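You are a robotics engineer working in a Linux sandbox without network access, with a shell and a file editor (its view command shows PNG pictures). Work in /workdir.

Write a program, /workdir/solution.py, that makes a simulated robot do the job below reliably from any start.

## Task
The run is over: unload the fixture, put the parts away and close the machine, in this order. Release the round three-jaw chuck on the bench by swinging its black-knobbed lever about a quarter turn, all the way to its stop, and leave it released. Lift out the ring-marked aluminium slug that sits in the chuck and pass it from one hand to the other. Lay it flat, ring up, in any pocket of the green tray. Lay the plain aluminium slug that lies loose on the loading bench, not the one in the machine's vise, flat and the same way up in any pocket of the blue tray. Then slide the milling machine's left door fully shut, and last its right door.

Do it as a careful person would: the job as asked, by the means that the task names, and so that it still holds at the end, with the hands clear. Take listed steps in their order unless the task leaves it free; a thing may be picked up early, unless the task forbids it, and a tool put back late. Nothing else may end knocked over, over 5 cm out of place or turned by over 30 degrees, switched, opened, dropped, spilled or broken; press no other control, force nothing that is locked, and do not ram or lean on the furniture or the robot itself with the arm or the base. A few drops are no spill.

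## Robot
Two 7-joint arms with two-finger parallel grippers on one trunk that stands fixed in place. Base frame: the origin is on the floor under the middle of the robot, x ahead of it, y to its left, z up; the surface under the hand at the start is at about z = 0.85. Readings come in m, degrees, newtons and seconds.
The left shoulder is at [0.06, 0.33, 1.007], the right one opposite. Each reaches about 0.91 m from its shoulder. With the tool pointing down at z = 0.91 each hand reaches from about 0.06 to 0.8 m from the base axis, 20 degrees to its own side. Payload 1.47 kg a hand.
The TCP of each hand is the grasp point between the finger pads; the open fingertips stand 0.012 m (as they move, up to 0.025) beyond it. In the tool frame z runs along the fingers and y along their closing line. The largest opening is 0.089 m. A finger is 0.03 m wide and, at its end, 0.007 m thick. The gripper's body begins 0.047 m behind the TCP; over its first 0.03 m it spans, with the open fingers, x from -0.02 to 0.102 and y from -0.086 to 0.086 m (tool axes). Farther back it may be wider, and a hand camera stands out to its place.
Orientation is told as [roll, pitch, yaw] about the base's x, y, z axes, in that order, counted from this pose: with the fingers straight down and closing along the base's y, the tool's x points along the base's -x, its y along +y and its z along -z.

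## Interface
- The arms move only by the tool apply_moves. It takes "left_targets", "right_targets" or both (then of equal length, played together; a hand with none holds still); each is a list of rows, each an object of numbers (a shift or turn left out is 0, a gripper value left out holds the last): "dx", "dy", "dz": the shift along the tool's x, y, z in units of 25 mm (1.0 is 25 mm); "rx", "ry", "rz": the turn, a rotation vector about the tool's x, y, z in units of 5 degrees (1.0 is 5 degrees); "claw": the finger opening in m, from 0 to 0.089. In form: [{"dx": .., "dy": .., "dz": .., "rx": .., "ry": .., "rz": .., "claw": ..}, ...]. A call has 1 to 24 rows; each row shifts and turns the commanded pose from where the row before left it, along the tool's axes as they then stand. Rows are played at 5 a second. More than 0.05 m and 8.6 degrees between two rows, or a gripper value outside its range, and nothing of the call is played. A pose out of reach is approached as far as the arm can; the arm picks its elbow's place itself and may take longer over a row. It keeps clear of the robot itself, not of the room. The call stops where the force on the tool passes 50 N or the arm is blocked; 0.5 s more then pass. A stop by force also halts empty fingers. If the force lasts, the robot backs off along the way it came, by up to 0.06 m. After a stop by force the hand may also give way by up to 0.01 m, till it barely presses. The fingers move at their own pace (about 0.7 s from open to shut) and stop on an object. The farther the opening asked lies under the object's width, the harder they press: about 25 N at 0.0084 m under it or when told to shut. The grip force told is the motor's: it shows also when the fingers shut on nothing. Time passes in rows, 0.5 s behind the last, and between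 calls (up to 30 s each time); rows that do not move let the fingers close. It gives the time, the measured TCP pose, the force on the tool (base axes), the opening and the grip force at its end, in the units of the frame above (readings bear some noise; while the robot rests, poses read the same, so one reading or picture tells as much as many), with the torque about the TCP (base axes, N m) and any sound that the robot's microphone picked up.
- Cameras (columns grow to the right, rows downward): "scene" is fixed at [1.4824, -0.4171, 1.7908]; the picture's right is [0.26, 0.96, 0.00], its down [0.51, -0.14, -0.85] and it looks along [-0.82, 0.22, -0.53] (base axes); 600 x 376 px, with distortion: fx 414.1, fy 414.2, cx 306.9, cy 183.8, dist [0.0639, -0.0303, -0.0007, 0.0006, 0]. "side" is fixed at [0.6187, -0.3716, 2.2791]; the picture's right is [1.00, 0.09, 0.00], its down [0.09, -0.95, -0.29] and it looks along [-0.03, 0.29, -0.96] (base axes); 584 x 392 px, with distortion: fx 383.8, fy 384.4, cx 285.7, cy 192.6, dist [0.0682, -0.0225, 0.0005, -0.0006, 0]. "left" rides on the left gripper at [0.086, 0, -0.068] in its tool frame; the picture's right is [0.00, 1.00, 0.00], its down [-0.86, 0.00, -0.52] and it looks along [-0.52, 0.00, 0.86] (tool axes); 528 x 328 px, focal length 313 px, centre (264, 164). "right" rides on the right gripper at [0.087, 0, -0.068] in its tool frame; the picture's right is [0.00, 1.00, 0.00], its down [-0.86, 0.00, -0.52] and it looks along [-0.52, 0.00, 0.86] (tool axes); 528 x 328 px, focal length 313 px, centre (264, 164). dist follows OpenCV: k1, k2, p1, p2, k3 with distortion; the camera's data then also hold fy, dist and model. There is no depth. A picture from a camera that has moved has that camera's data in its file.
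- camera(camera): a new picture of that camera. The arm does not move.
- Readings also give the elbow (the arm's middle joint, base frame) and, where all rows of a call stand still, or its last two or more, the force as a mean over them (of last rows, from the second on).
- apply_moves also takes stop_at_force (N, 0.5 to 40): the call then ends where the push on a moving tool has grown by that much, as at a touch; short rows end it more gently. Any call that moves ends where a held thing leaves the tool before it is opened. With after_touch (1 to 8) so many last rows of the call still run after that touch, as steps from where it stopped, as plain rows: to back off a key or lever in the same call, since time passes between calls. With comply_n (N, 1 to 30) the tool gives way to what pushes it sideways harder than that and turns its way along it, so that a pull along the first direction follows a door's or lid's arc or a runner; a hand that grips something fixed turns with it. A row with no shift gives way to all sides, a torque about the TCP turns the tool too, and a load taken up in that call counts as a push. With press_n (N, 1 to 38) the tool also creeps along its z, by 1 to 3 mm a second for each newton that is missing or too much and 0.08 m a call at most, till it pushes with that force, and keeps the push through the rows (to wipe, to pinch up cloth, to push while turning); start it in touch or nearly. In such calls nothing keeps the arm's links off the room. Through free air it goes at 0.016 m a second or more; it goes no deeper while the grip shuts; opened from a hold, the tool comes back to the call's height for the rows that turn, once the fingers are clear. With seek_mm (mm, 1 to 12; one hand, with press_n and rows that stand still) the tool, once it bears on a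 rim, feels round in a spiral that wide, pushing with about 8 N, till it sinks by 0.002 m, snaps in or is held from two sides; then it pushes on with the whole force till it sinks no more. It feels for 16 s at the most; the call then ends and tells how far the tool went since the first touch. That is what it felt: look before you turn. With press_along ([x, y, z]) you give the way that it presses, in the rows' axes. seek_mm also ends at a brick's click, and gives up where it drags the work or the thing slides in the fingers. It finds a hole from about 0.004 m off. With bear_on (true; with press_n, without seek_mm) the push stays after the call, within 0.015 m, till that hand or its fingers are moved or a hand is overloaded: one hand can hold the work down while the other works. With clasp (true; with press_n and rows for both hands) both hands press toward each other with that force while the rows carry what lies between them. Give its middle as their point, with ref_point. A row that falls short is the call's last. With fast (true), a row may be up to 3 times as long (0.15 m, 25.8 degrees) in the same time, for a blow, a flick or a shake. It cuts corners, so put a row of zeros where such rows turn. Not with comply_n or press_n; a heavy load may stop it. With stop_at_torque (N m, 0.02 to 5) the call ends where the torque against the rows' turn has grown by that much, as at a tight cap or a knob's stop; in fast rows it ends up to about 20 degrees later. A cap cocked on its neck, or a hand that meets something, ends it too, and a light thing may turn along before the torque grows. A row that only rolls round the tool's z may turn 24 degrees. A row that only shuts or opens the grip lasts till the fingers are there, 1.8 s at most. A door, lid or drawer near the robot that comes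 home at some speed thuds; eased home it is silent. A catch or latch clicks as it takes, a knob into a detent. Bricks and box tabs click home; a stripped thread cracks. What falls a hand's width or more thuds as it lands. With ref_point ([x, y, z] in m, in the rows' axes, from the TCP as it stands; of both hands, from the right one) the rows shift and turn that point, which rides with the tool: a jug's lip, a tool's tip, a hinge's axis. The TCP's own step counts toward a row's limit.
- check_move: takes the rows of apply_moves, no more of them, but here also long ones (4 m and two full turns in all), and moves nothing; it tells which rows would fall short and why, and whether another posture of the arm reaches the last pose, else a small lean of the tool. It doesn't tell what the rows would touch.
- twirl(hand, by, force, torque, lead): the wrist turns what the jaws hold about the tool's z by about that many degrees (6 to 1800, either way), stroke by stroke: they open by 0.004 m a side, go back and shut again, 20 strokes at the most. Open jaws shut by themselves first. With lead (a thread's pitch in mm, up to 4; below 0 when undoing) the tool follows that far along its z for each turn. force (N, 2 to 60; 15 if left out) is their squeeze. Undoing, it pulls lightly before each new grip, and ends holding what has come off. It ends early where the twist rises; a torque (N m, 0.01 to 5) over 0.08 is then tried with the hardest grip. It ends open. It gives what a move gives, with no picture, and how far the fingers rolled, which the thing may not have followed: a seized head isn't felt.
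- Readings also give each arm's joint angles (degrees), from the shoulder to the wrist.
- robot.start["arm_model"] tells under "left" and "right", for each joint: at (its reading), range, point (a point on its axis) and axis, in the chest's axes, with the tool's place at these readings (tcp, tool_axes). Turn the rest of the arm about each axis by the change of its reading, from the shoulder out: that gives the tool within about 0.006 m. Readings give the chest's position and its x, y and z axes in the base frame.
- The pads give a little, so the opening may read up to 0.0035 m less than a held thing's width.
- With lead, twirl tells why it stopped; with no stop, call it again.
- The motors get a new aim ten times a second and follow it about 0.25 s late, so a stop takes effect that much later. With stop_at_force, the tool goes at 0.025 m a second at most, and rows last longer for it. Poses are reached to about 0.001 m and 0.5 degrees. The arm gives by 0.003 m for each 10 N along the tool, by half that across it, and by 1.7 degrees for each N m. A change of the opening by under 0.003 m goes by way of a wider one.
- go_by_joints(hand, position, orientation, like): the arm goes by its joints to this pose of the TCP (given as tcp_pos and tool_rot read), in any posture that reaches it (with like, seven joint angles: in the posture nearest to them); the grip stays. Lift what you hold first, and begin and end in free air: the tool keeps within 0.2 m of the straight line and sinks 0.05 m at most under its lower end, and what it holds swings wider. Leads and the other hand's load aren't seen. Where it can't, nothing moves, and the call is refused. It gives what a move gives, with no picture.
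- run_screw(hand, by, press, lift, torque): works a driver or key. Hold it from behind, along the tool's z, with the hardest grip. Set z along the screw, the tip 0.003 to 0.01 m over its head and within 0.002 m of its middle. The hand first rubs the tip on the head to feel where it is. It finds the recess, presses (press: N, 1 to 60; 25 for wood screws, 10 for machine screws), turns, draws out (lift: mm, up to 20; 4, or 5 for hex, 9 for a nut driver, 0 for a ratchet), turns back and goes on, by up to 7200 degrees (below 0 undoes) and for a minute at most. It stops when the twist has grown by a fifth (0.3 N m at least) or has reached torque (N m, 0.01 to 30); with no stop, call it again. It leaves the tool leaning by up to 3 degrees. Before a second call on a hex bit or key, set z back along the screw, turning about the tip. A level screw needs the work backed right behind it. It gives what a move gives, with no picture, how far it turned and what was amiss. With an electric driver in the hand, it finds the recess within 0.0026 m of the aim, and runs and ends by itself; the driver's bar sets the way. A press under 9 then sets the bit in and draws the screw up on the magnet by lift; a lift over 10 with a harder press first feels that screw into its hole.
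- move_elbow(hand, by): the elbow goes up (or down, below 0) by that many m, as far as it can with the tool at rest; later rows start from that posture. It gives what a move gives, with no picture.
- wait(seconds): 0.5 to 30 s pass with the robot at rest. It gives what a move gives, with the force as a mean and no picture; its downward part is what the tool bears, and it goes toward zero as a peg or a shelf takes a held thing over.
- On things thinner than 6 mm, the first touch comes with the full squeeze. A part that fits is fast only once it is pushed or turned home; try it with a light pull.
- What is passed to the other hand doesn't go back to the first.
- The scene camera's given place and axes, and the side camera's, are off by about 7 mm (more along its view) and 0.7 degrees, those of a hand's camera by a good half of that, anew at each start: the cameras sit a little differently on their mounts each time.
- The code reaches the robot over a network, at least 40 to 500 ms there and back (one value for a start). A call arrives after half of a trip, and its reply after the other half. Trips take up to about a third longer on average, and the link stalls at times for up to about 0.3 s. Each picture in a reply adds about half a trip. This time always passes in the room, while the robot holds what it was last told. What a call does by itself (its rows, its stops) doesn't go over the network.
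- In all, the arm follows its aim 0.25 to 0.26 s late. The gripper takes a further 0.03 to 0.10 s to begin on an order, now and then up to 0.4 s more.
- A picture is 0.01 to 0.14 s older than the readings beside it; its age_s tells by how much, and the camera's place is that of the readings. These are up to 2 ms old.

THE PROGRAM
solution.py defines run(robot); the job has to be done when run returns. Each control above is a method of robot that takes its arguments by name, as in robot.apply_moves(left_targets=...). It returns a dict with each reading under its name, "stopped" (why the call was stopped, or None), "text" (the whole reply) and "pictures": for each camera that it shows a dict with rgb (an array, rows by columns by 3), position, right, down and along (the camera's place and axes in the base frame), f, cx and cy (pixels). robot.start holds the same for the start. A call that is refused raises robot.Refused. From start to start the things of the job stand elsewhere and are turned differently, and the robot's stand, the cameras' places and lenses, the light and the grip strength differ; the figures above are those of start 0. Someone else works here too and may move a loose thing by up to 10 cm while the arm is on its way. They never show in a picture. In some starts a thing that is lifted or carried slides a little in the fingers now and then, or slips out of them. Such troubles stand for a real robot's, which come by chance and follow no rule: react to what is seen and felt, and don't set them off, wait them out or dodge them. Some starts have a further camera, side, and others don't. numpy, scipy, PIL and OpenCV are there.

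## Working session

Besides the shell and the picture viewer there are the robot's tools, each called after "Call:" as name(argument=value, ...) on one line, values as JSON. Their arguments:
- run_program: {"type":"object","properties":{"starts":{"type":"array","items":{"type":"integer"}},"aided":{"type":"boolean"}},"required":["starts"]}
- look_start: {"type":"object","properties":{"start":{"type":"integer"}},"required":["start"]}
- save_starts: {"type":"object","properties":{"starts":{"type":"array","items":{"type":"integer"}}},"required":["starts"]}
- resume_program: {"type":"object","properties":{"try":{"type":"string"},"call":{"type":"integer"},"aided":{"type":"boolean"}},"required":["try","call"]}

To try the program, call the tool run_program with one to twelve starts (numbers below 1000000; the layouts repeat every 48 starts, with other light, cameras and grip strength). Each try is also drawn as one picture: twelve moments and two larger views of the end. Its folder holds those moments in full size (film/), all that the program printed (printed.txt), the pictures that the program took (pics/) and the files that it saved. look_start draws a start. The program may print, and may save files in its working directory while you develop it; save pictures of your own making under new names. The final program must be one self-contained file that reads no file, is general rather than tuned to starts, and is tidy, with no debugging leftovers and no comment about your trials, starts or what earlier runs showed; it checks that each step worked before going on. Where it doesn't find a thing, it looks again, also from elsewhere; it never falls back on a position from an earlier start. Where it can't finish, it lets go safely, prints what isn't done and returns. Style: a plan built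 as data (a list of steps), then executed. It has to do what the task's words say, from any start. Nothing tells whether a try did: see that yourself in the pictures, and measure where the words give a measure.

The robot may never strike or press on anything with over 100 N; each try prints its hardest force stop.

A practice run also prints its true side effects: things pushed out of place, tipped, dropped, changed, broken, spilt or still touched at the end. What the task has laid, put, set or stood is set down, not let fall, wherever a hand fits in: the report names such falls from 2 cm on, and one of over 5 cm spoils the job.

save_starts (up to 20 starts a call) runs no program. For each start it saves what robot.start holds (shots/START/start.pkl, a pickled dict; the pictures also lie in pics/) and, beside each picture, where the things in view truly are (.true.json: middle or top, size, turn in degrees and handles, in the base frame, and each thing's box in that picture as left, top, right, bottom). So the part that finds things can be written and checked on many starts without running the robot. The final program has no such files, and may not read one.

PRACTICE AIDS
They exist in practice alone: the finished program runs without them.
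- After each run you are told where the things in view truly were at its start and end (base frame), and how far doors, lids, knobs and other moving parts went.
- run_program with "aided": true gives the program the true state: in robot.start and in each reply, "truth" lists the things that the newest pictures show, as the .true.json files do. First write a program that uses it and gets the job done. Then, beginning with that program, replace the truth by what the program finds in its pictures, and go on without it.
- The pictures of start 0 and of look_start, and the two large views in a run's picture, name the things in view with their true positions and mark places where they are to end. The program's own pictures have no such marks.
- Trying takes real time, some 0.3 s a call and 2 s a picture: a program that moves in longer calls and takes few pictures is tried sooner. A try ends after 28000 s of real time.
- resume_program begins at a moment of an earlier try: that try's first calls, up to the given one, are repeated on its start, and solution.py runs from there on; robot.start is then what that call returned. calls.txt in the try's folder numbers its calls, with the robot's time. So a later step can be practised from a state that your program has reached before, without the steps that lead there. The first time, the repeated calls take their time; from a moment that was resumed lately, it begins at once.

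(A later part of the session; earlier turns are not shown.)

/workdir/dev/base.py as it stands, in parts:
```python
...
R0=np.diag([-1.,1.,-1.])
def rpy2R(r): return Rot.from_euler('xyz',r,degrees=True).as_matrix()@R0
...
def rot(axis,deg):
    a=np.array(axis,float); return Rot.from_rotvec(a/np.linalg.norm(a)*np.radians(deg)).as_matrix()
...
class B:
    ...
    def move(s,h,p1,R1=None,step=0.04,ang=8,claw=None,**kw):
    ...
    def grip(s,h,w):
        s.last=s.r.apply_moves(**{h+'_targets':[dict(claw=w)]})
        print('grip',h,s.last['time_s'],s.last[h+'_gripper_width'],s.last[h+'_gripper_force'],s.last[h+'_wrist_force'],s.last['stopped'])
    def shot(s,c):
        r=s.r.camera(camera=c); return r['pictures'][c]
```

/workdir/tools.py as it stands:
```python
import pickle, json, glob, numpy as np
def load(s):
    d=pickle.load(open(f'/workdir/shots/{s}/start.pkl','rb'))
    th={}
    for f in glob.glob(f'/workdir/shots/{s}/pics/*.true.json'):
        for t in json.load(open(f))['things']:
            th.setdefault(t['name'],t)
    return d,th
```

Call:
run_program(starts=[0], aided=true)

```text
start 0: the program ran to its end; ended at 32 s after 19 calls; force stops 0; side effects: none; picture: runs/004_start0/film.png
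truly, at the start (base frame, m): chuck lever middle [0.539, 0.251, 0.896], turned to 90.3 degrees (shut 0.0, open 100.0); ring-marked aluminium slug middle [0.64, 0.31, 0.918], turned -90.0 degrees; done tray top [0.313, -0.378, 0.855], turned -122.0 degrees; round aluminium slug middle [0.434, 0.463, 0.865], turned -158.0 degrees; raw tray top [0.326, -0.047, 0.855], turned 14.0 degrees; left sliding door middle [0.969, 0.491, 1.372], slid to 0.353 (shut 0.0, open 0.353); right sliding door middle [0.969, -0.627, 1.372], slid to 0.353 (shut 0.0, open 0.353)
truly, at the end (base frame, m): chuck lever middle [0.539, 0.251, 0.896], turned to 90.3 degrees (shut 0.0, open 100.0); ring-marked aluminium slug middle [0.64, 0.31, 0.918], turned -90.0 degrees; done tray top [0.313, -0.378, 0.855], turned -122.0 degrees; round aluminium slug middle [0.434, 0.463, 0.865], turned -158.0 degrees; raw tray top [0.326, -0.047, 0.855], turned 14.0 degrees; left sliding door middle [0.969, 0.491, 1.372], slid to 0.353 (shut 0.0, open 0.353); right sliding door middle [0.969, -0.627, 1.372], slid to 0.353 (shut 0.0, open 0.353); rear chuck jaw middle [0.684, 0.31, 0.911], slid to 0.0079 (shut 0.0, open 0.01); right chuck jaw middle [0.618, 0.271, 0.911], slid to 0.0079 (shut 0.0, open 0.01); left chuck jaw middle [0.618, 0.348, 0.911], slid to 0.0079 (shut 0.0, open 0.01); job card middle [0.555, -0.16, 0.851], turned -87.0 degrees; spoked aluminium wheel middle [0.755, 0.14, 0.864], turned -80.0 degrees; inspection stamp middle [0.525, -0.3, 0.885], turned -85.0 degrees; air valve lever middle [0.877, 0.524, 1.24], turned to 90.0 degrees (shut 0.0, open 90.0); sponge middle [0.57, -0.01, 0.866]; gauge plunger knob middle [0.8, 0.59, 1.049], slid to -0.0 (shut 0.0, open 0.015)
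truly, parts that move: chuck lever turns from 0 (shut) to 100 (open) degrees: 90.3 at the start, 90.3 to 90.3 on the way, 90.3 at the end; left sliding door slides from 0 (shut) to 353 (open) mm: 353 at the start, 353 to 353 on the way, 353 at the end; right sliding door slides from 0 (shut) to 353 (open) mm: 353 at the start, 353 to 353 on the way, 353 at the end; left chuck jaw slides from 0 (shut) to 10 (open) mm: 7.9 at the start, 7.9 to 7.9 on the way, 7.9 at the end; right chuck jaw slides from 0 (shut) to 10 (open) mm: 7.9 at the start, 7.9 to 7.9 on the way, 7.9 at the end; rear chuck jaw slides from 0 (shut) to 10 (open) mm: 7.9 at the start, 7.9 to 7.9 on the way, 7.9 at the end; gauge plunger knob slides from 0 (shut) to 15 (open) mm: -0 at the start, -0 to -0 on the way, -0 at the end; air valve lever turns from 0 (shut) to 90 (open) degrees: 90 at the start, 90 to 90 on the way, 90 at the end
eft_tool_rot: [0.0, 0.0, 0.0]
left_wrist_force: [-0.1, -0.1, 0.2]
left_wrist_torque: [-0.01, 0.04, 0.01]
left_gripper_width: 0.0885
left_gripper_force: 0.0
left_joint angles: [45.9, -18.3, -5.1, 73.0, -2.0, 125.2, -140.1]
left_elbow: [0.0356, 0.365, 1.3024]
right_tcp_pos: [0.3494, -0.3023, 1.2505]
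right_tool_rot: [0.2, 0.2, 0.0]
right_wrist_force: [-0.3, 0.4, 0.3]
right_wrist_torque: [-0.03, -0.03, 0.0]
right_gripper_width: 0.0888
right_gripper_force: 0.1
right_joint angles: [30.2, -25.5, -14.8, 91.7, -6.6, 113.0, -165.8]
right_elbow: [-0.0024, -0.3786, 1.2917]
right joints allow a turn about the tool's z of: [360.0, -10.0]
chest position: [0.0001, 0.0001, 1.0071]
chest axes: [[1.0, -0.0001, 0.0], [0.0001, 1.0, -0.0001], [0.0, 0.0001, 1.0]]
dict_keys(['stopped', 'text', 'time_s', 'left_tcp_pos', 'left_tool_rot', 'left_wrist_force', 'left_wrist_torque', 'left_gripper_width', 'left_gripper_force', 'left_joint angles', 'left_elbow', 'right_tcp_pos', 'right_tool_rot', 'right_wrist_force', 'right_wrist_torque', 'right_gripper_width', 'right_gripper_force', 'right_joint angles', 'right_elbow', "right joints allow a turn about the tool's z of", 'chest position', 'chest axes', 'truth', 'pictures'])
left t 6.5 err mm [0.4 2.  2.1] deg 0.0 stop None F [-0.2, -0.8, -0.1] w 0.0885 q [-13.2, 13.5, 17.9, 81.9, -4.1, 85.2, -175.3] []
taken
dict_keys(['stopped', 'text', 'taken', 'truth', 'pictures'])
left t 9.4 err mm [-0.6 -0.4 -1.5] deg 0.0 stop None F [-0.9, -0.3, 0.1] w 0.0885 q [-13.6, 13.3, 17.7, 97.5, -4.3, 69.9, -174.9] []
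left t 11.7 err mm [-19.8   5.3 -22.7] deg 8.3 stop None F [-0.4, 0.5, 0.4] w 0.0885 q [-1.9, 49.5, 16.0, 31.0, -10.4, 117.0, -172.8] []
left t 15.7 err mm [-0.7  0.2 -1. ] deg 0.2 stop None F [0.2, -0.5, -0.5] w 0.0885 q [-96.2, 46.2, 114.9, 127.8, -58.7, 60.0, -137.1] []
left t 18.2 err mm [-0.1 -0.7  0.9] deg 0.3 stop None F [0.2, -0.7, -0.5] w 0.0885 q [-112.6, 54.1, 132.3, 136.7, -85.0, 44.2, -120.9] []
left t 21.4 err mm [ 2.1  1.2 -1.5] deg 0.3 stop None F [-0.3, -0.3, -0.5] w 0.0885 q [-70.2, 34.5, 91.7, 107.1, -107.9, 30.6, -98.3] []
right t 24.6 err mm [0.4 3.2 1. ] deg 0.3 stop None F [-0.6, 1.2, 0.2] w 0.0888 q [18.7, -32.6, -22.4, 142.4, -35.4, 9.7, -155.5] []
right t 27.6 err mm [ 0.7 -3.  -0.1] deg 0.3 stop None F [0.5, -1.0, -0.8] w 0.0888 q [119.8, -8.4, -124.9, 118.2, -12.0, -13.1, -176.4] []
right t 30.9 err mm [-0.9  2.  -0.9] deg 0.4 stop None F [-1.1, 0.4, 0.5] w 0.0888 q [92.5, -57.9, -62.3, 130.6, -58.5, 28.0, -168.9] []
```

```bash
cd /workdir; ls runs/004_start0 runs/004_start0/pics runs/004_start0/film; cat runs/004_start0/calls.txt | cut -c1-200 | head -30; cat >> tools.py <<'EOF'
import cv2
def montage(files,out,cols=3,scale=1.0,labels=None):
    ims=[]
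    for i,f in enumerate(files):
        im=cv2.imread(f) if isinstance(f,str) else f.copy()
        if scale!=1: im=cv2.resize(im,None,fx=scale,fy=scale,interpolation=cv2.INTER_CUBIC if scale>1 else cv2.INTER_AREA)
        lab=labels[i] if labels else (f.split('/')[-1][:-4] if isinstance(f,str) else str(i))
        cv2.putText(im,str(lab),(4,16),0,0.5,(0,255,255),1)
        ims.append(im)
    H=max(i.shape[0] for i in ims); W=max(i.shape[1] for i in ims)
    ims=[cv2.copyMakeBorder(i,0,H-i.shape[0],0,W-i.shape[1],0) for i in ims]
    while len(ims)%cols: ims.append(np.zeros_like(ims[0]))
    cv2.imwrite(out,np.vstack([np.hstack(ims[i:i+cols]) for i in range(0,len(ims),cols)]))
EOF
python3 -c "
from tools import *
fs=sorted(f for f in glob.glob('runs/004_start0/pics/*.png') if '000_' not in f)
montage(fs,'v/a.png',3,1.2)"
```

```text
runs/004_start0:
calls.txt
film
film.png
pics
printed.txt
solution.py

runs/004_start0/film:
00_0s.png
01_7s.png
02_7s.png
03_12s.png
04_12s.png
05_18s.png
06_18s.png
07_25s.png
08_25s.png
09_31s.png
10_31s.png
11_32s.png

runs/004_start0/pics:
000_left.json
000_left.png
000_right.json
000_right.png
000_scene.json
000_scene.png
000_side.json
000_side.png
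004_left.json
004_left.png
006_left.json
006_left.png
009_left.json
009_left.png
011_left.json
011_left.png
014_left.json
014_left.png
016_left.json
016_left.png
019_right.json
019_right.png
021_right.json
021_right.png
024_right.json
024_right.png
1 2.1 s apply_moves
2 6.5 s apply_moves
3 7.0 s camera
4 9.4 s apply_moves
5 9.8 s camera
6 11.7 s apply_moves
7 12.2 s camera
8 15.7 s apply_moves
9 16.1 s camera
10 18.2 s apply_moves
11 18.6 s camera
12 21.4 s apply_moves
13 21.8 s camera
14 24.6 s apply_moves
15 25.1 s camera
16 27.6 s apply_moves
17 28.0 s camera
18 30.9 s apply_moves
19 31.3 s camera
```

View /workdir/v/a.png

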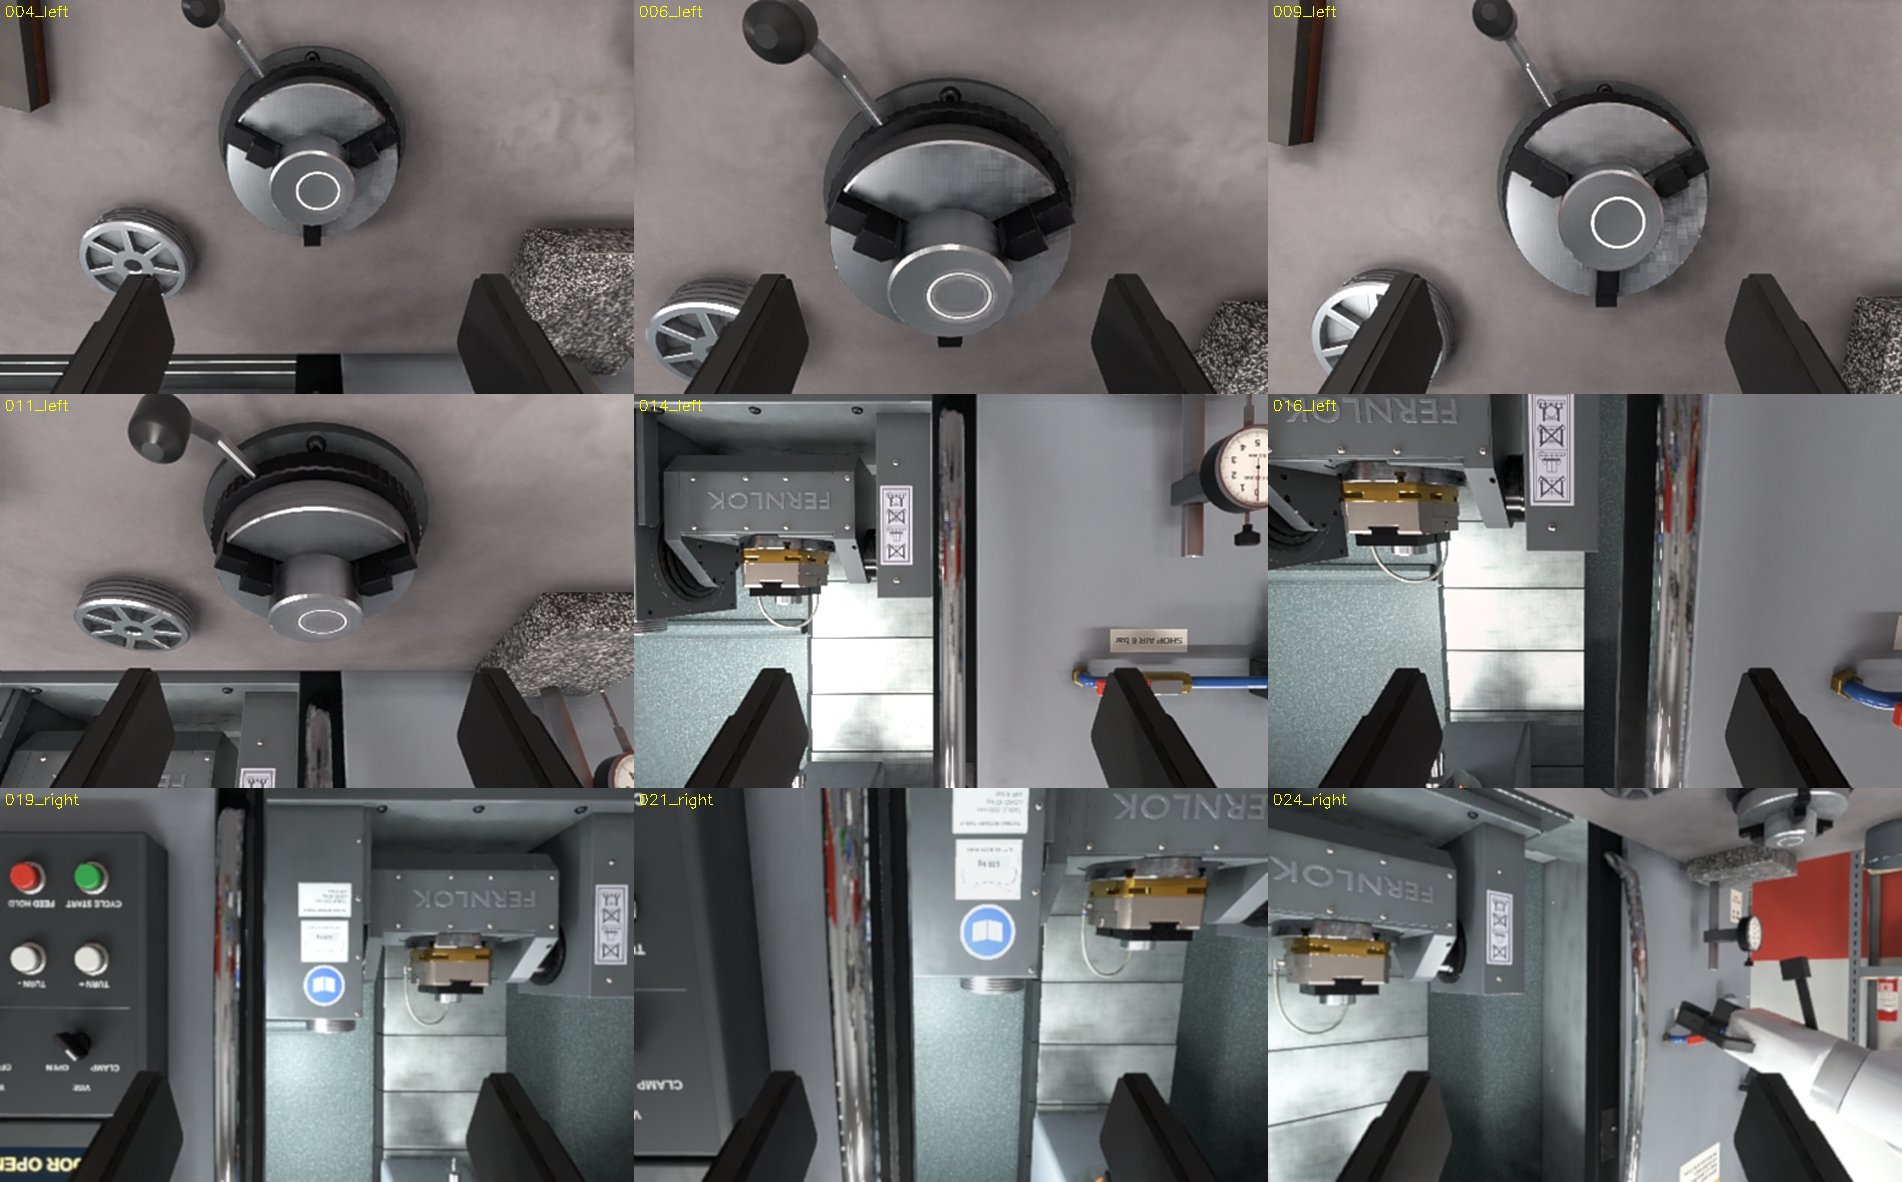

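View /workdir/runs/004_start0/film.png

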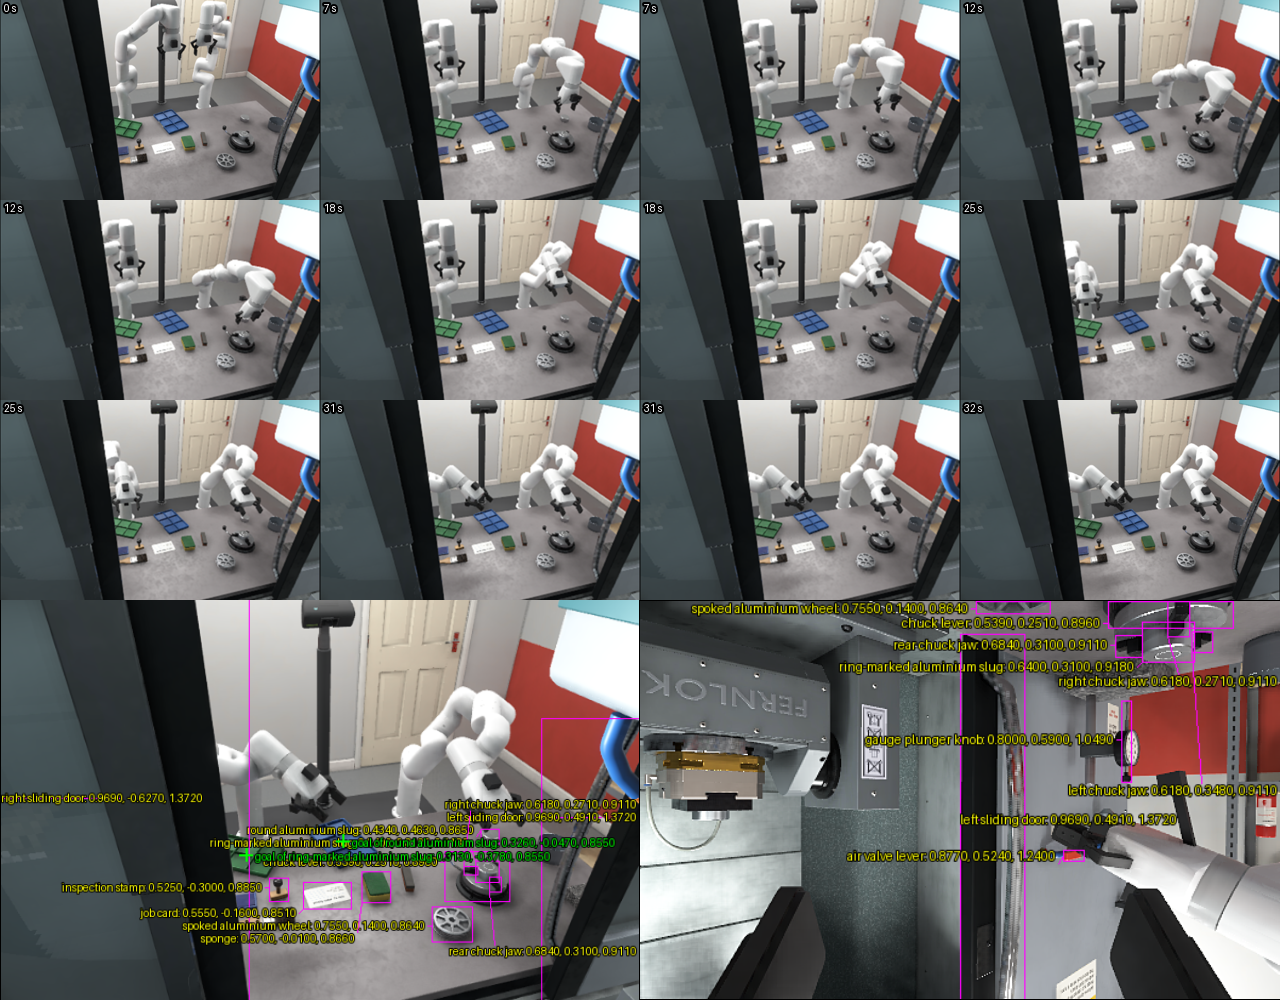

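```bash
cd /workdir; python3 -c "
from tools import *
for s in range(48):
    d,t=load(s)
    o=[]
    for h in ('left','right'):
        p=d['pictures'][h]
        from dev.base import rpy2R
        R=rpy2R(d[h+'_tool_rot']); c=R.T@(p['position']-np.array(d[h+'_tcp_pos']))
        o.append((p['rgb'].shape[:2],p['f'],p['cx'],p['cy'],p.get('dist'),np.round(c,3).tolist(),np.round(R.T@p['along'],2).tolist()))
    if s%4==0: print(s,o)
    assert 'dist' not in d['pictures']['left'] and 'dist' not in d['pictures']['right']
"
cat dev/base.py > solution.py; cat >> solution.py <<'EOF'
def run(robot):
    b=B(robot)
    b.move('right',[0.35,-0.25,1.25])
    b.move('left',[0.42,0.25,1.15],rot([0,0,1],90)@R0)
    b.move('left',[0.42,0.2,1.15],rot([0,0,1],180)@R0)
    b.move('right',[0.40,-0.2,1.2],rot([0,0,1],-90)@R0)
    Rr=rot([1,0,0],90)@rot([0,0,1],-90)@R0
    b.move('right',[0.42,-0.0,1.17],rot([1,0,0],30)@Rr@np.eye(3) if False else rot([1,0,0],118)@rot([0,0,1],-90)@R0); b.shot('right')
    b.move('left',[0.42,0.2,1.15],rot([0,0,1],90)@R0); b.shot('right')
    b.grip('left',0.058); b.shot('right');b.shot('left')
    b.grip('left',0.0); b.shot('right');b.shot('left')
    b.grip('left',0.089)
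    b.move('left',[0.42,0.2,1.15],rot([0,0,1],180)@R0)
    b.move('left',[0.42,0.2,1.15],rot([0,0,1],270)@R0); b.shot('right')
    b.move('left',[0.42,0.3,1.2],rot([0,0,1],180)@R0)
    b.move('right',[0.42,-0.2,1.2],rot([0,0,1],-90)@R0)
    b.move('right',[0.45,-0.2,1.2],rot([0,0,1],-180)@R0)
    F=lambda yaw,tilt: rot([0,0,1],yaw)@rot([0,1,0],-tilt)@rot([0,0,1],180)@R0
    b.move('right',[0.72,-0.05,1.15],F(50,115)); b.shot('right')
    b.move('right',[0.74,0.08,1.10],F(55,110)); b.shot('right')
    b.move('right',[0.6,-0.3,1.15],F(0,115)); b.shot('right')
    b.move('left',[0.6,0.2,1.15],F(0,115)); b.shot('left')
    b.move('right',[0.45,-0.4,1.2],F(0,30))
    b.move('left',[0.74,-0.05,1.12],F(-55,110)); b.shot('left')
EOF
```

```text
0 [((328, 528), 313.1, 264.0, 164.0, None, [0.086, 0.0, -0.068], [-0.52, 0.0, 0.86]), ((328, 528), 313.1, 264.0, 164.0, None, [0.088, 0.001, -0.067], [-0.52, 0.0, 0.86])]
4 [((328, 528), 313.1, 264.0, 164.0, None, [0.087, -0.0, -0.068], [-0.52, -0.0, 0.86]), ((328, 528), 313.1, 264.0, 164.0, None, [0.087, 0.001, -0.067], [-0.52, -0.0, 0.86])]
8 [((328, 528), 313.1, 264.0, 164.0, None, [0.086, 0.0, -0.068], [-0.52, 0.0, 0.86]), ((328, 528), 313.1, 264.0, 164.0, None, [0.088, 0.001, -0.067], [-0.52, 0.0, 0.86])]
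12 [((328, 528), 313.1, 264.0, 164.0, None, [0.087, 0.0, -0.068], [-0.52, -0.0, 0.86]), ((328, 528), 313.1, 264.0, 164.0, None, [0.087, -0.001, -0.067], [-0.52, -0.0, 0.86])]
16 [((328, 528), 313.1, 264.0, 164.0, None, [0.086, 0.0, -0.068], [-0.52, -0.0, 0.86]), ((328, 528), 313.1, 264.0, 164.0, None, [0.087, 0.0, -0.066], [-0.52, 0.0, 0.86])]
20 [((328, 528), 313.1, 264.0, 164.0, None, [0.087, -0.001, -0.068], [-0.52, -0.0, 0.86]), ((328, 528), 313.1, 264.0, 164.0, None, [0.085, -0.0, -0.067], [-0.52, -0.0, 0.86])]
24 [((328, 528), 313.1, 264.0, 164.0, None, [0.087, 0.0, -0.068], [-0.52, -0.0, 0.86]), ((328, 528), 313.1, 264.0, 164.0, None, [0.086, -0.002, -0.067], [-0.52, -0.0, 0.86])]
28 [((328, 528), 313.1, 264.0, 164.0, None, [0.086, -0.0, -0.068], [-0.52, -0.0, 0.86]), ((328, 528), 313.1, 264.0, 164.0, None, [0.088, 0.001, -0.067], [-0.52, -0.0, 0.86])]
32 [((328, 528), 313.1, 264.0, 164.0, None, [0.086, 0.0, -0.068], [-0.52, -0.0, 0.86]), ((328, 528), 313.1, 264.0, 164.0, None, [0.088, 0.0, -0.067], [-0.52, -0.0, 0.86])]
36 [((328, 528), 313.1, 264.0, 164.0, None, [0.087, -0.0, -0.068], [-0.52, -0.0, 0.86]), ((328, 528), 313.1, 264.0, 164.0, None, [0.085, -0.001, -0.067], [-0.52, -0.0, 0.86])]
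40 [((328, 528), 313.1, 264.0, 164.0, None, [0.086, -0.0, -0.068], [-0.52, -0.0, 0.86]), ((328, 528), 313.1, 264.0, 164.0, None, [0.086, 0.001, -0.067], [-0.52, -0.0, 0.86])]
44 [((328, 528), 313.1, 264.0, 164.0, None, [0.086, 0.0, -0.068], [-0.52, -0.0, 0.86]), ((328, 528), 313.1, 264.0, 164.0, None, [0.088, -0.0, -0.067], [-0.52, -0.0, 0.86])]
```

Call:
run_program(starts=[0])

```text
start 0: the program ran to its end; ended at 67 s after 32 calls; force stops 0; side effects: none; picture: runs/005_start0/film.png
truly, at the start (base frame, m): chuck lever middle [0.539, 0.251, 0.896], turned to 90.3 degrees (shut 0.0, open 100.0); ring-marked aluminium slug middle [0.64, 0.31, 0.918], turned -90.0 degrees; done tray top [0.313, -0.378, 0.855], turned -122.0 degrees; round aluminium slug middle [0.434, 0.463, 0.865], turned -158.0 degrees; raw tray top [0.326, -0.047, 0.855], turned 14.0 degrees; left sliding door middle [0.969, 0.491, 1.372], slid to 0.353 (shut 0.0, open 0.353); right sliding door middle [0.969, -0.627, 1.372], slid to 0.353 (shut 0.0, open 0.353)
truly, at the end (base frame, m): chuck lever middle [0.539, 0.251, 0.896], turned to 90.3 degrees (shut 0.0, open 100.0); ring-marked aluminium slug middle [0.64, 0.31, 0.918], turned -90.0 degrees; done tray top [0.313, -0.378, 0.855], turned -122.0 degrees; round aluminium slug middle [0.434, 0.463, 0.865], turned -158.0 degrees; raw tray top [0.326, -0.047, 0.855], turned 14.0 degrees; left sliding door middle [0.969, 0.491, 1.372], slid to 0.353 (shut 0.0, open 0.353); right sliding door middle [0.969, -0.627, 1.372], slid to 0.353 (shut 0.0, open 0.353); job card middle [0.555, -0.16, 0.851], turned -87.0 degrees; sponge middle [0.57, -0.01, 0.866]; inspection stamp middle [0.525, -0.3, 0.885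], turned -85.0 degrees; spoked aluminium wheel middle [0.755, 0.14, 0.864], turned -80.0 degrees; chip brush middle [0.61, -0.38, 0.858], turned 88.0 degrees; oilstone middle [0.555, 0.1, 0.862], turned -15.0 degrees; ink pad middle [0.525, -0.41, 0.856], turned -93.0 degrees; right chuck jaw middle [0.618, 0.271, 0.911], slid to 0.0079 (shut 0.0, open 0.01); rear chuck jaw middle [0.684, 0.31, 0.911], slid to 0.0079 (shut 0.0, open 0.01)
truly, parts that move: chuck lever turns from 0 (shut) to 100 (open) degrees: 90.3 at the start, 90.3 to 90.3 on the way, 90.3 at the end; left sliding door slides from 0 (shut) to 353 (open) mm: 353 at the start, 353 to 353 on the way, 353 at the end; right sliding door slides from 0 (shut) to 353 (open) mm: 353 at the start, 353 to 353 on the way, 353 at the end; right chuck jaw slides from 0 (shut) to 10 (open) mm: 7.9 at the start, 7.9 to 7.9 on the way, 7.9 at the end; left chuck jaw slides from 0 (shut) to 10 (open) mm: 7.9 at the start, 7.9 to 7.9 on the way, 7.9 at the end; rear chuck jaw slides from 0 (shut) to 10 (open) mm: 7.9 at the start, 7.9 to 7.9 on the way, 7.9 at the end; tool drawer slides from 0 (shut) to 380 (open) mm: 0 at the start, 0 to 0 on the way, 0 at the end
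right t 2.0 err mm [-0.6 -2.3  0.1] deg 0.1 stop None F [-0.1, 0.2, 0.3] w 0.0888 q [31.4, -23.3, -10.3, 90.8, -4.1, 112.2, -159.6] []
left t 5.3 err mm [ 0.2  2.5 -0.9] deg 0.5 stop None F [0.9, 0.2, -0.1] w 0.0885 q [23.4, -19.0, -8.8, 105.7, -2.6, 93.3, -74.9] []
left t 8.6 err mm [-0.5 -2.   1.6] deg 0.5 stop None F [-0.1, -0.3, 0.5] w 0.0885 q [12.7, -16.4, 6.2, 103.3, 1.4, 92.8, 18.5] []
right t 12.0 err mm [ 1.3  1.7 -0.9] deg 0.4 stop None F [-1.0, 0.3, -0.2] w 0.0888 q [17.3, -15.8, 2.9, 94.5, 0.8, 101.7, -69.4] []
right t 15.9 err mm [-2.2 -0.7  0.7] deg 0.3 stop None F [-0.6, -0.9, 0.1] w 0.0888 q [37.5, -4.9, -21.7, 141.4, 118.6, 99.1, -138.8] []
left t 19.8 err mm [ 0.7 -0.3 -0.1] deg 0.2 stop None F [-0.8, -0.4, -0.2] w 0.0885 q [23.6, -16.3, -3.0, 103.5, -0.8, 92.6, -69.1] []
grip left 21.7 0.0579 0.0 [0.3, -0.6, 0.3] None
grip left 24.5 0.0 20.2 [1.2, -0.1, -0.4] None
grip left 27.5 0.0886 0.0 [-0.2, -0.4, 0.0] None
left t 30.8 err mm [-1.2 -0.3 -0.3] deg 0.1 stop None F [-1.0, -0.7, 0.0] w 0.0886 q [11.8, -16.6, 6.6, 103.8, 1.8, 92.7, 18.2] []
left t 34.2 err mm [ 1.5 -0.3  0.4] deg 0.1 stop None F [-0.2, 0.4, -0.1] w 0.0886 q [-0.5, -16.8, 16.2, 103.2, 4.6, 93.0, 105.2] []
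left t 38.1 err mm [0.  0.7 0.5] deg 0.3 stop None F [0.5, 0.4, -0.2] w 0.0886 q [7.6, -17.0, -2.3, 95.5, -0.7, 101.4, 5.1] []
right t 42.1 err mm [ 1.1  0.4 -1. ] deg 0.4 stop None F [0.7, 0.5, -0.4] w 0.0888 q [19.3, -13.1, 0.3, 92.2, 0.3, 100.5, -70.2] []
right t 45.5 err mm [-1.1 -0.2  0.3] deg 0.1 stop None F [-0.2, -0.2, -0.4] w 0.0888 q [11.1, -7.7, 6.4, 86.5, 1.0, 101.1, 17.7] []
right t 50.5 err mm [-1.1  0.3 -2.1] deg 0.5 stop None F [-0.1, 0.2, -0.1] w 0.0888 q [47.2, 28.4, -39.5, 106.2, 154.8, 78.7, -139.4] []
right t 53.0 err mm [-0.2  1.1  0.3] deg 0.5 stop None F [0.0, 0.0, -0.7] w 0.0888 q [49.1, 43.5, -34.5, 87.0, 159.3, 69.5, -138.0] []
right t 56.5 err mm [ 45.1 122.7 -12.5] deg 17.8 stop None F [0.5, 0.5, 0.0] w 0.0888 q [98.9, 1.9, -86.1, 135.5, 175.7, 69.2, -175.3] []
left t 61.1 err mm [-0.5 -0.6 -0.5] deg 0.2 stop None F [-0.1, 0.1, -0.1] w 0.0886 q [-95.0, -59.2, 101.4, 138.6, 31.5, -70.5, 42.0] []
right t 63.2 err mm [194.5 221.2 -62.5] deg 84.9 stop None F [0.9, -0.2, -0.4] w 0.0888 q [102.4, 1.8, -89.8, 135.6, 175.6, 69.2, -175.2] []
left t 65.8 err mm [-3.2 -0.5 -0.4] deg 0.2 stop None F [0.2, 0.5, 0.1] w 0.0886 q [-142.1, -78.4, 114.2, 52.0, 1.5, -70.5, 69.7] []
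```

```bash
cd /workdir; python3 -c "
from tools import *
fs=sorted(f for f in glob.glob('runs/005_start0/pics/*.png') if '000_' not in f)
montage(fs,'v/a.png',3,1.2)"
```

```text
(no output)
```

View /workdir/v/a.png

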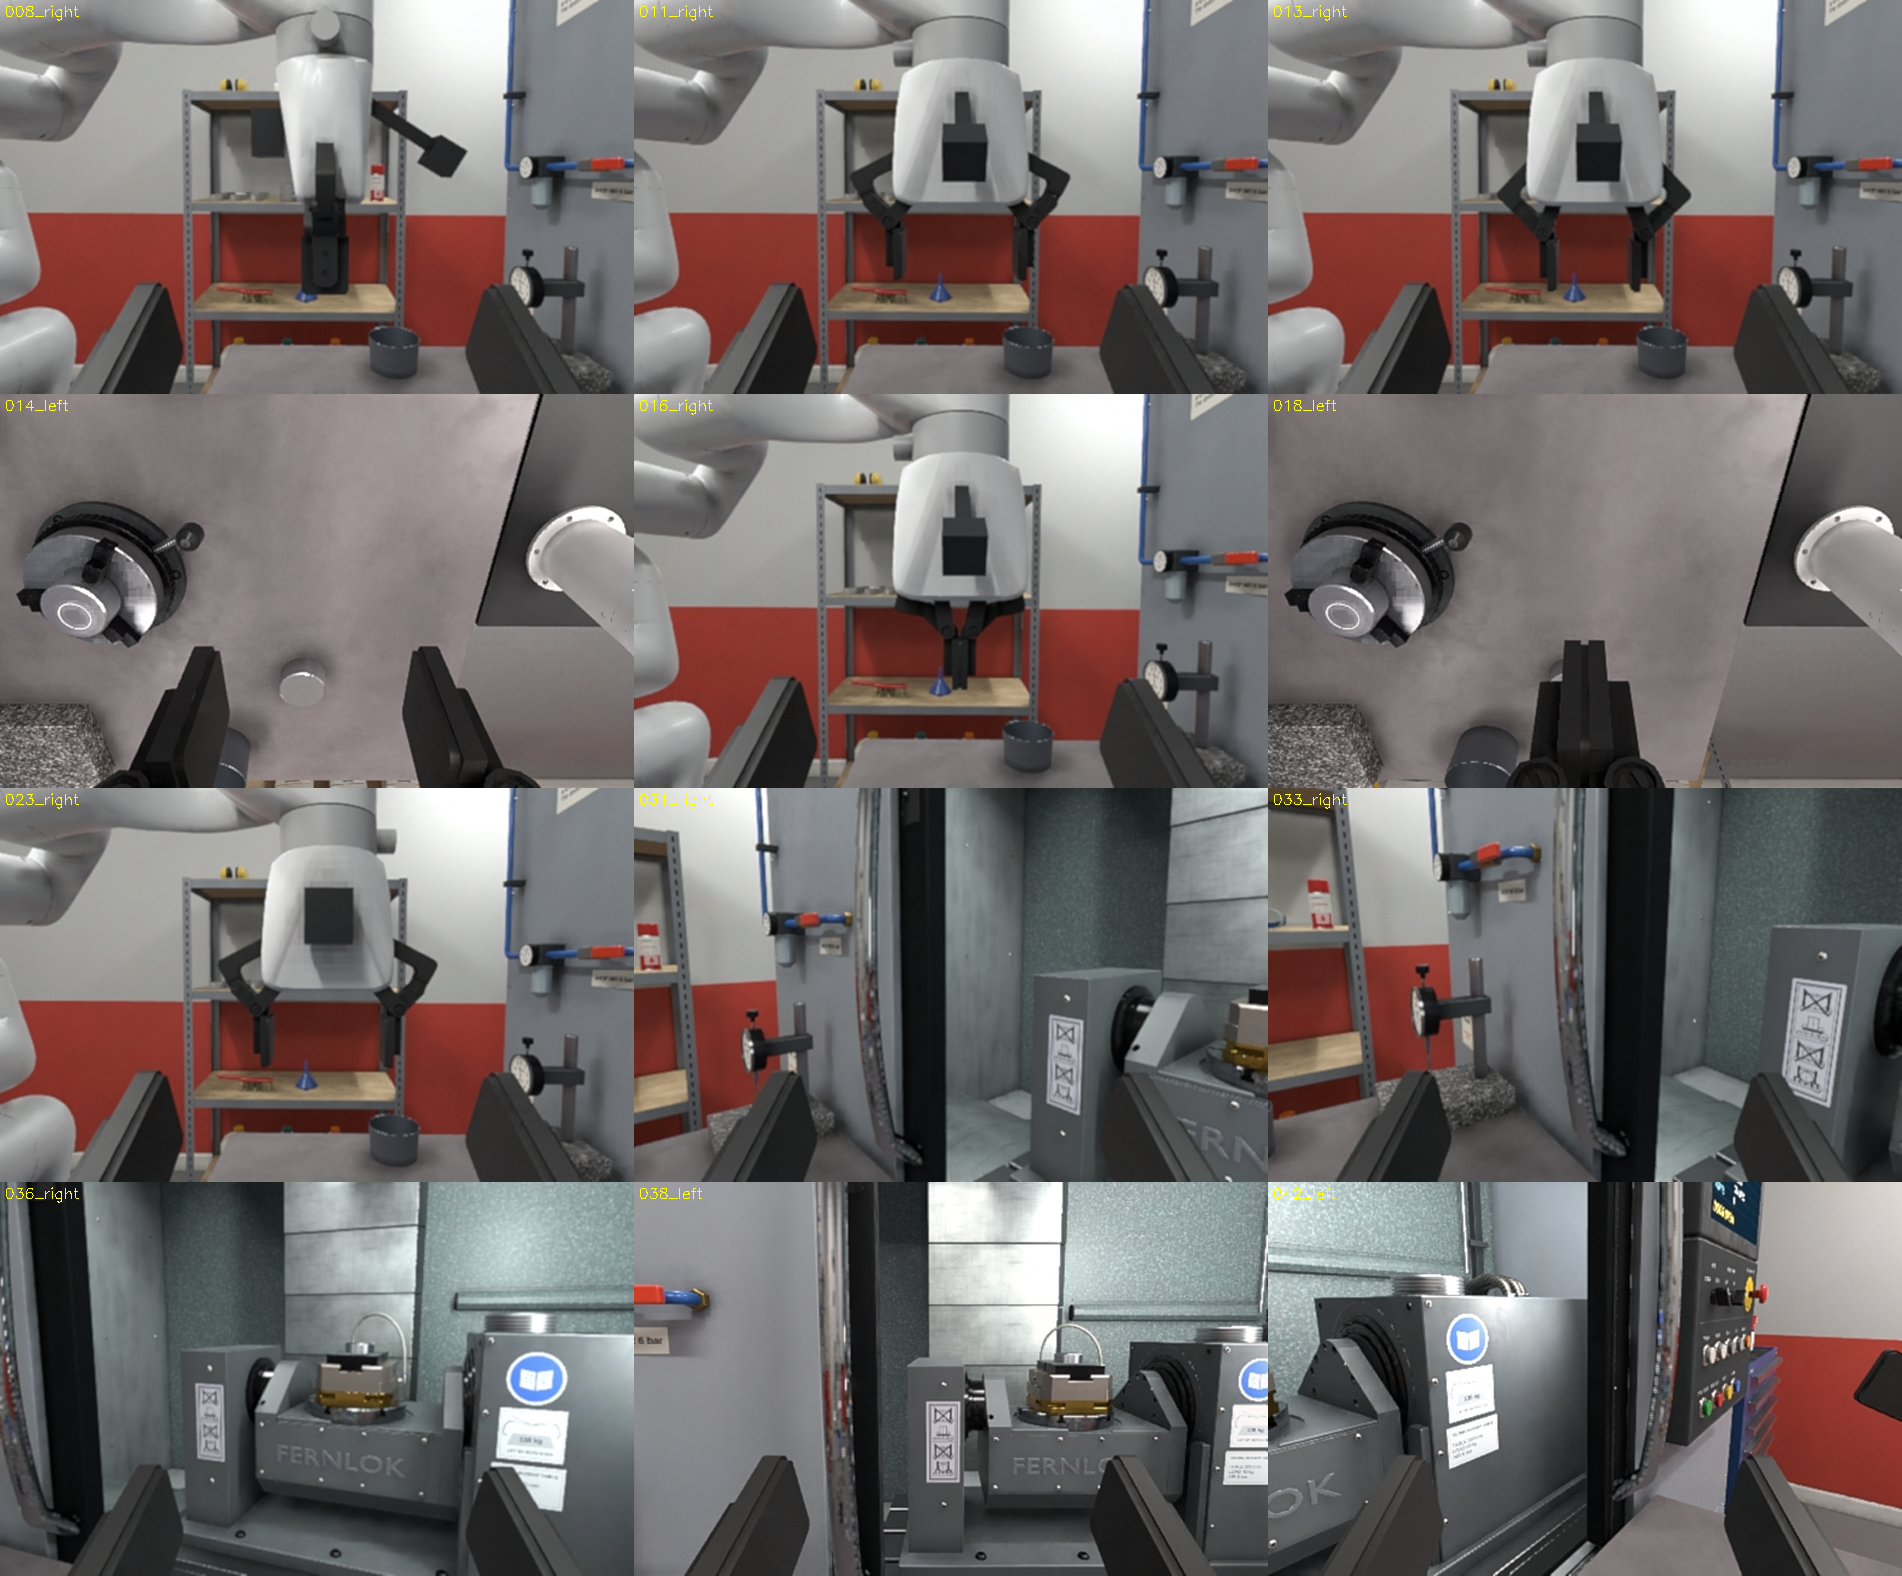

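```bash
cd /workdir; cat >> tools.py <<'EOF'
def pic(path):
    p=json.load(open(path[:-4]+'.json')); p={k:(np.array(v) if isinstance(v,list) else v) for k,v in p.items()}
    p['rgb']=cv2.imread(path)[:,:,::-1].copy(); return p
def proj(p,X):
    d=np.asarray(X,float)-p['position']; z=d@p['along']
    return np.stack([p['cx']+p['f']*(d@p['right'])/z,p['cy']+p['f']*(d@p['down'])/z],-1)
def rectify(p,o,u,v,ur,vr,res=0.0005,grid=0.01,lab=2):
    us=np.arange(ur[0],ur[1],res); vs=np.arange(vr[0],vr[1],res)
    X=np.array(o)+us[None,:,None]*np.array(u)+vs[:,None,None]*np.array(v)
    m=(proj(p,X)-0.5).astype(np.float32)
    im=cv2.remap(p['rgb'],m[...,0],m[...,1],cv2.INTER_CUBIC)[:,:,::-1].copy()
    im=(255*(im/255.)**0.7).astype(np.uint8)
    if grid:
        ov=im.copy()
        for k in range(int(np.ceil(ur[0]/grid)),int(ur[1]/grid)+1):
            x=int((k*grid-ur[0])/res); cv2.line(ov,(x,0),(x,len(vs)),(0,255,0),1)
        for k in range(int(np.ceil(vr[0]/grid)),int(vr[1]/grid)+1):
            y=int((k*grid-vr[0])/res); cv2.line(ov,(0,y),(len(us),y),(0,255,0),1)
        im=cv2.addWeighted(im,0.75,ov,0.25,0)
        for k in range(int(np.ceil(ur[0]/grid)),int(ur[1]/grid)+1):
            if k%lab==0: cv2.putText(im,str(round(k*grid*1000)),(int((k*grid-ur[0])/res)-8,len(vs)-4),0,0.35,(0,255,255),1)
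        for k in range(int(np.ceil(vr[0]/grid)),int(vr[1]/grid)+1):
            if k%lab==0: cv2.putText(im,str(round(k*grid*1000)),(0,int((k*grid-vr[0])/res)+4),0,0.35,(0,255,255),1)
    return im
EOF
python3 -c "
from tools import *
D='runs/005_start0/pics/'
a=rectify(pic(D+'008_right.png'),[0.4195,0.198,1.1516],[1,0,0],[0,0,-1],(-0.08,0.13),(-0.2,0.04),0.0004)
b=rectify(pic(D+'011_right.png'),[0.4207,0.1997,1.15],[1,0,0],[0,0,-1],(-0.105,0.105),(-0.2,0.04),0.0004)
c=rectify(pic(D+'013_right.png'),[0.4207,0.1997,1.15],[1,0,0],[0,0,-1],(-0.105,0.105),(-0.2,0.04),0.0004)
d=rectify(pic(D+'031_right.png'),[0,0.313,0],[1,0,0],[0,0,-1],(0.78,1.05),(-1.4,-0.8),0.001,0.02)
e=rectify(pic(D+'042_left.png'),[0,-0.454,0],[1,0,0],[0,0,-1],(0.78,1.05),(-1.4,-0.8),0.001,0.02)
f=rectify(pic('runs/004_start0/pics/016_left.png'),[0.878,0,0],[0,1,0],[0,0,-1],(0.2,0.45),(-1.4,-0.8),0.001,0.02)
g=rectify(pic('runs/004_start0/pics/021_right.png'),[0.878,0,0],[0,1,0],[0,0,-1],(-0.6,-0.33),(-1.4,-0.8),0.001,0.02)
h=rectify(pic('runs/004_start0/pics/011_left.png'),[0.64,0.31,0],[np.cos(np.radians(210.3)),np.sin(np.radians(210.3)),0],[0,0,-1],(0.0,0.18),(-0.96,-0.84),0.0004)
montage([a,b,c,np.hstack([d,e]),np.hstack([f,g]),h],'v/a.png',3)"
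```

```text
(no output)
```

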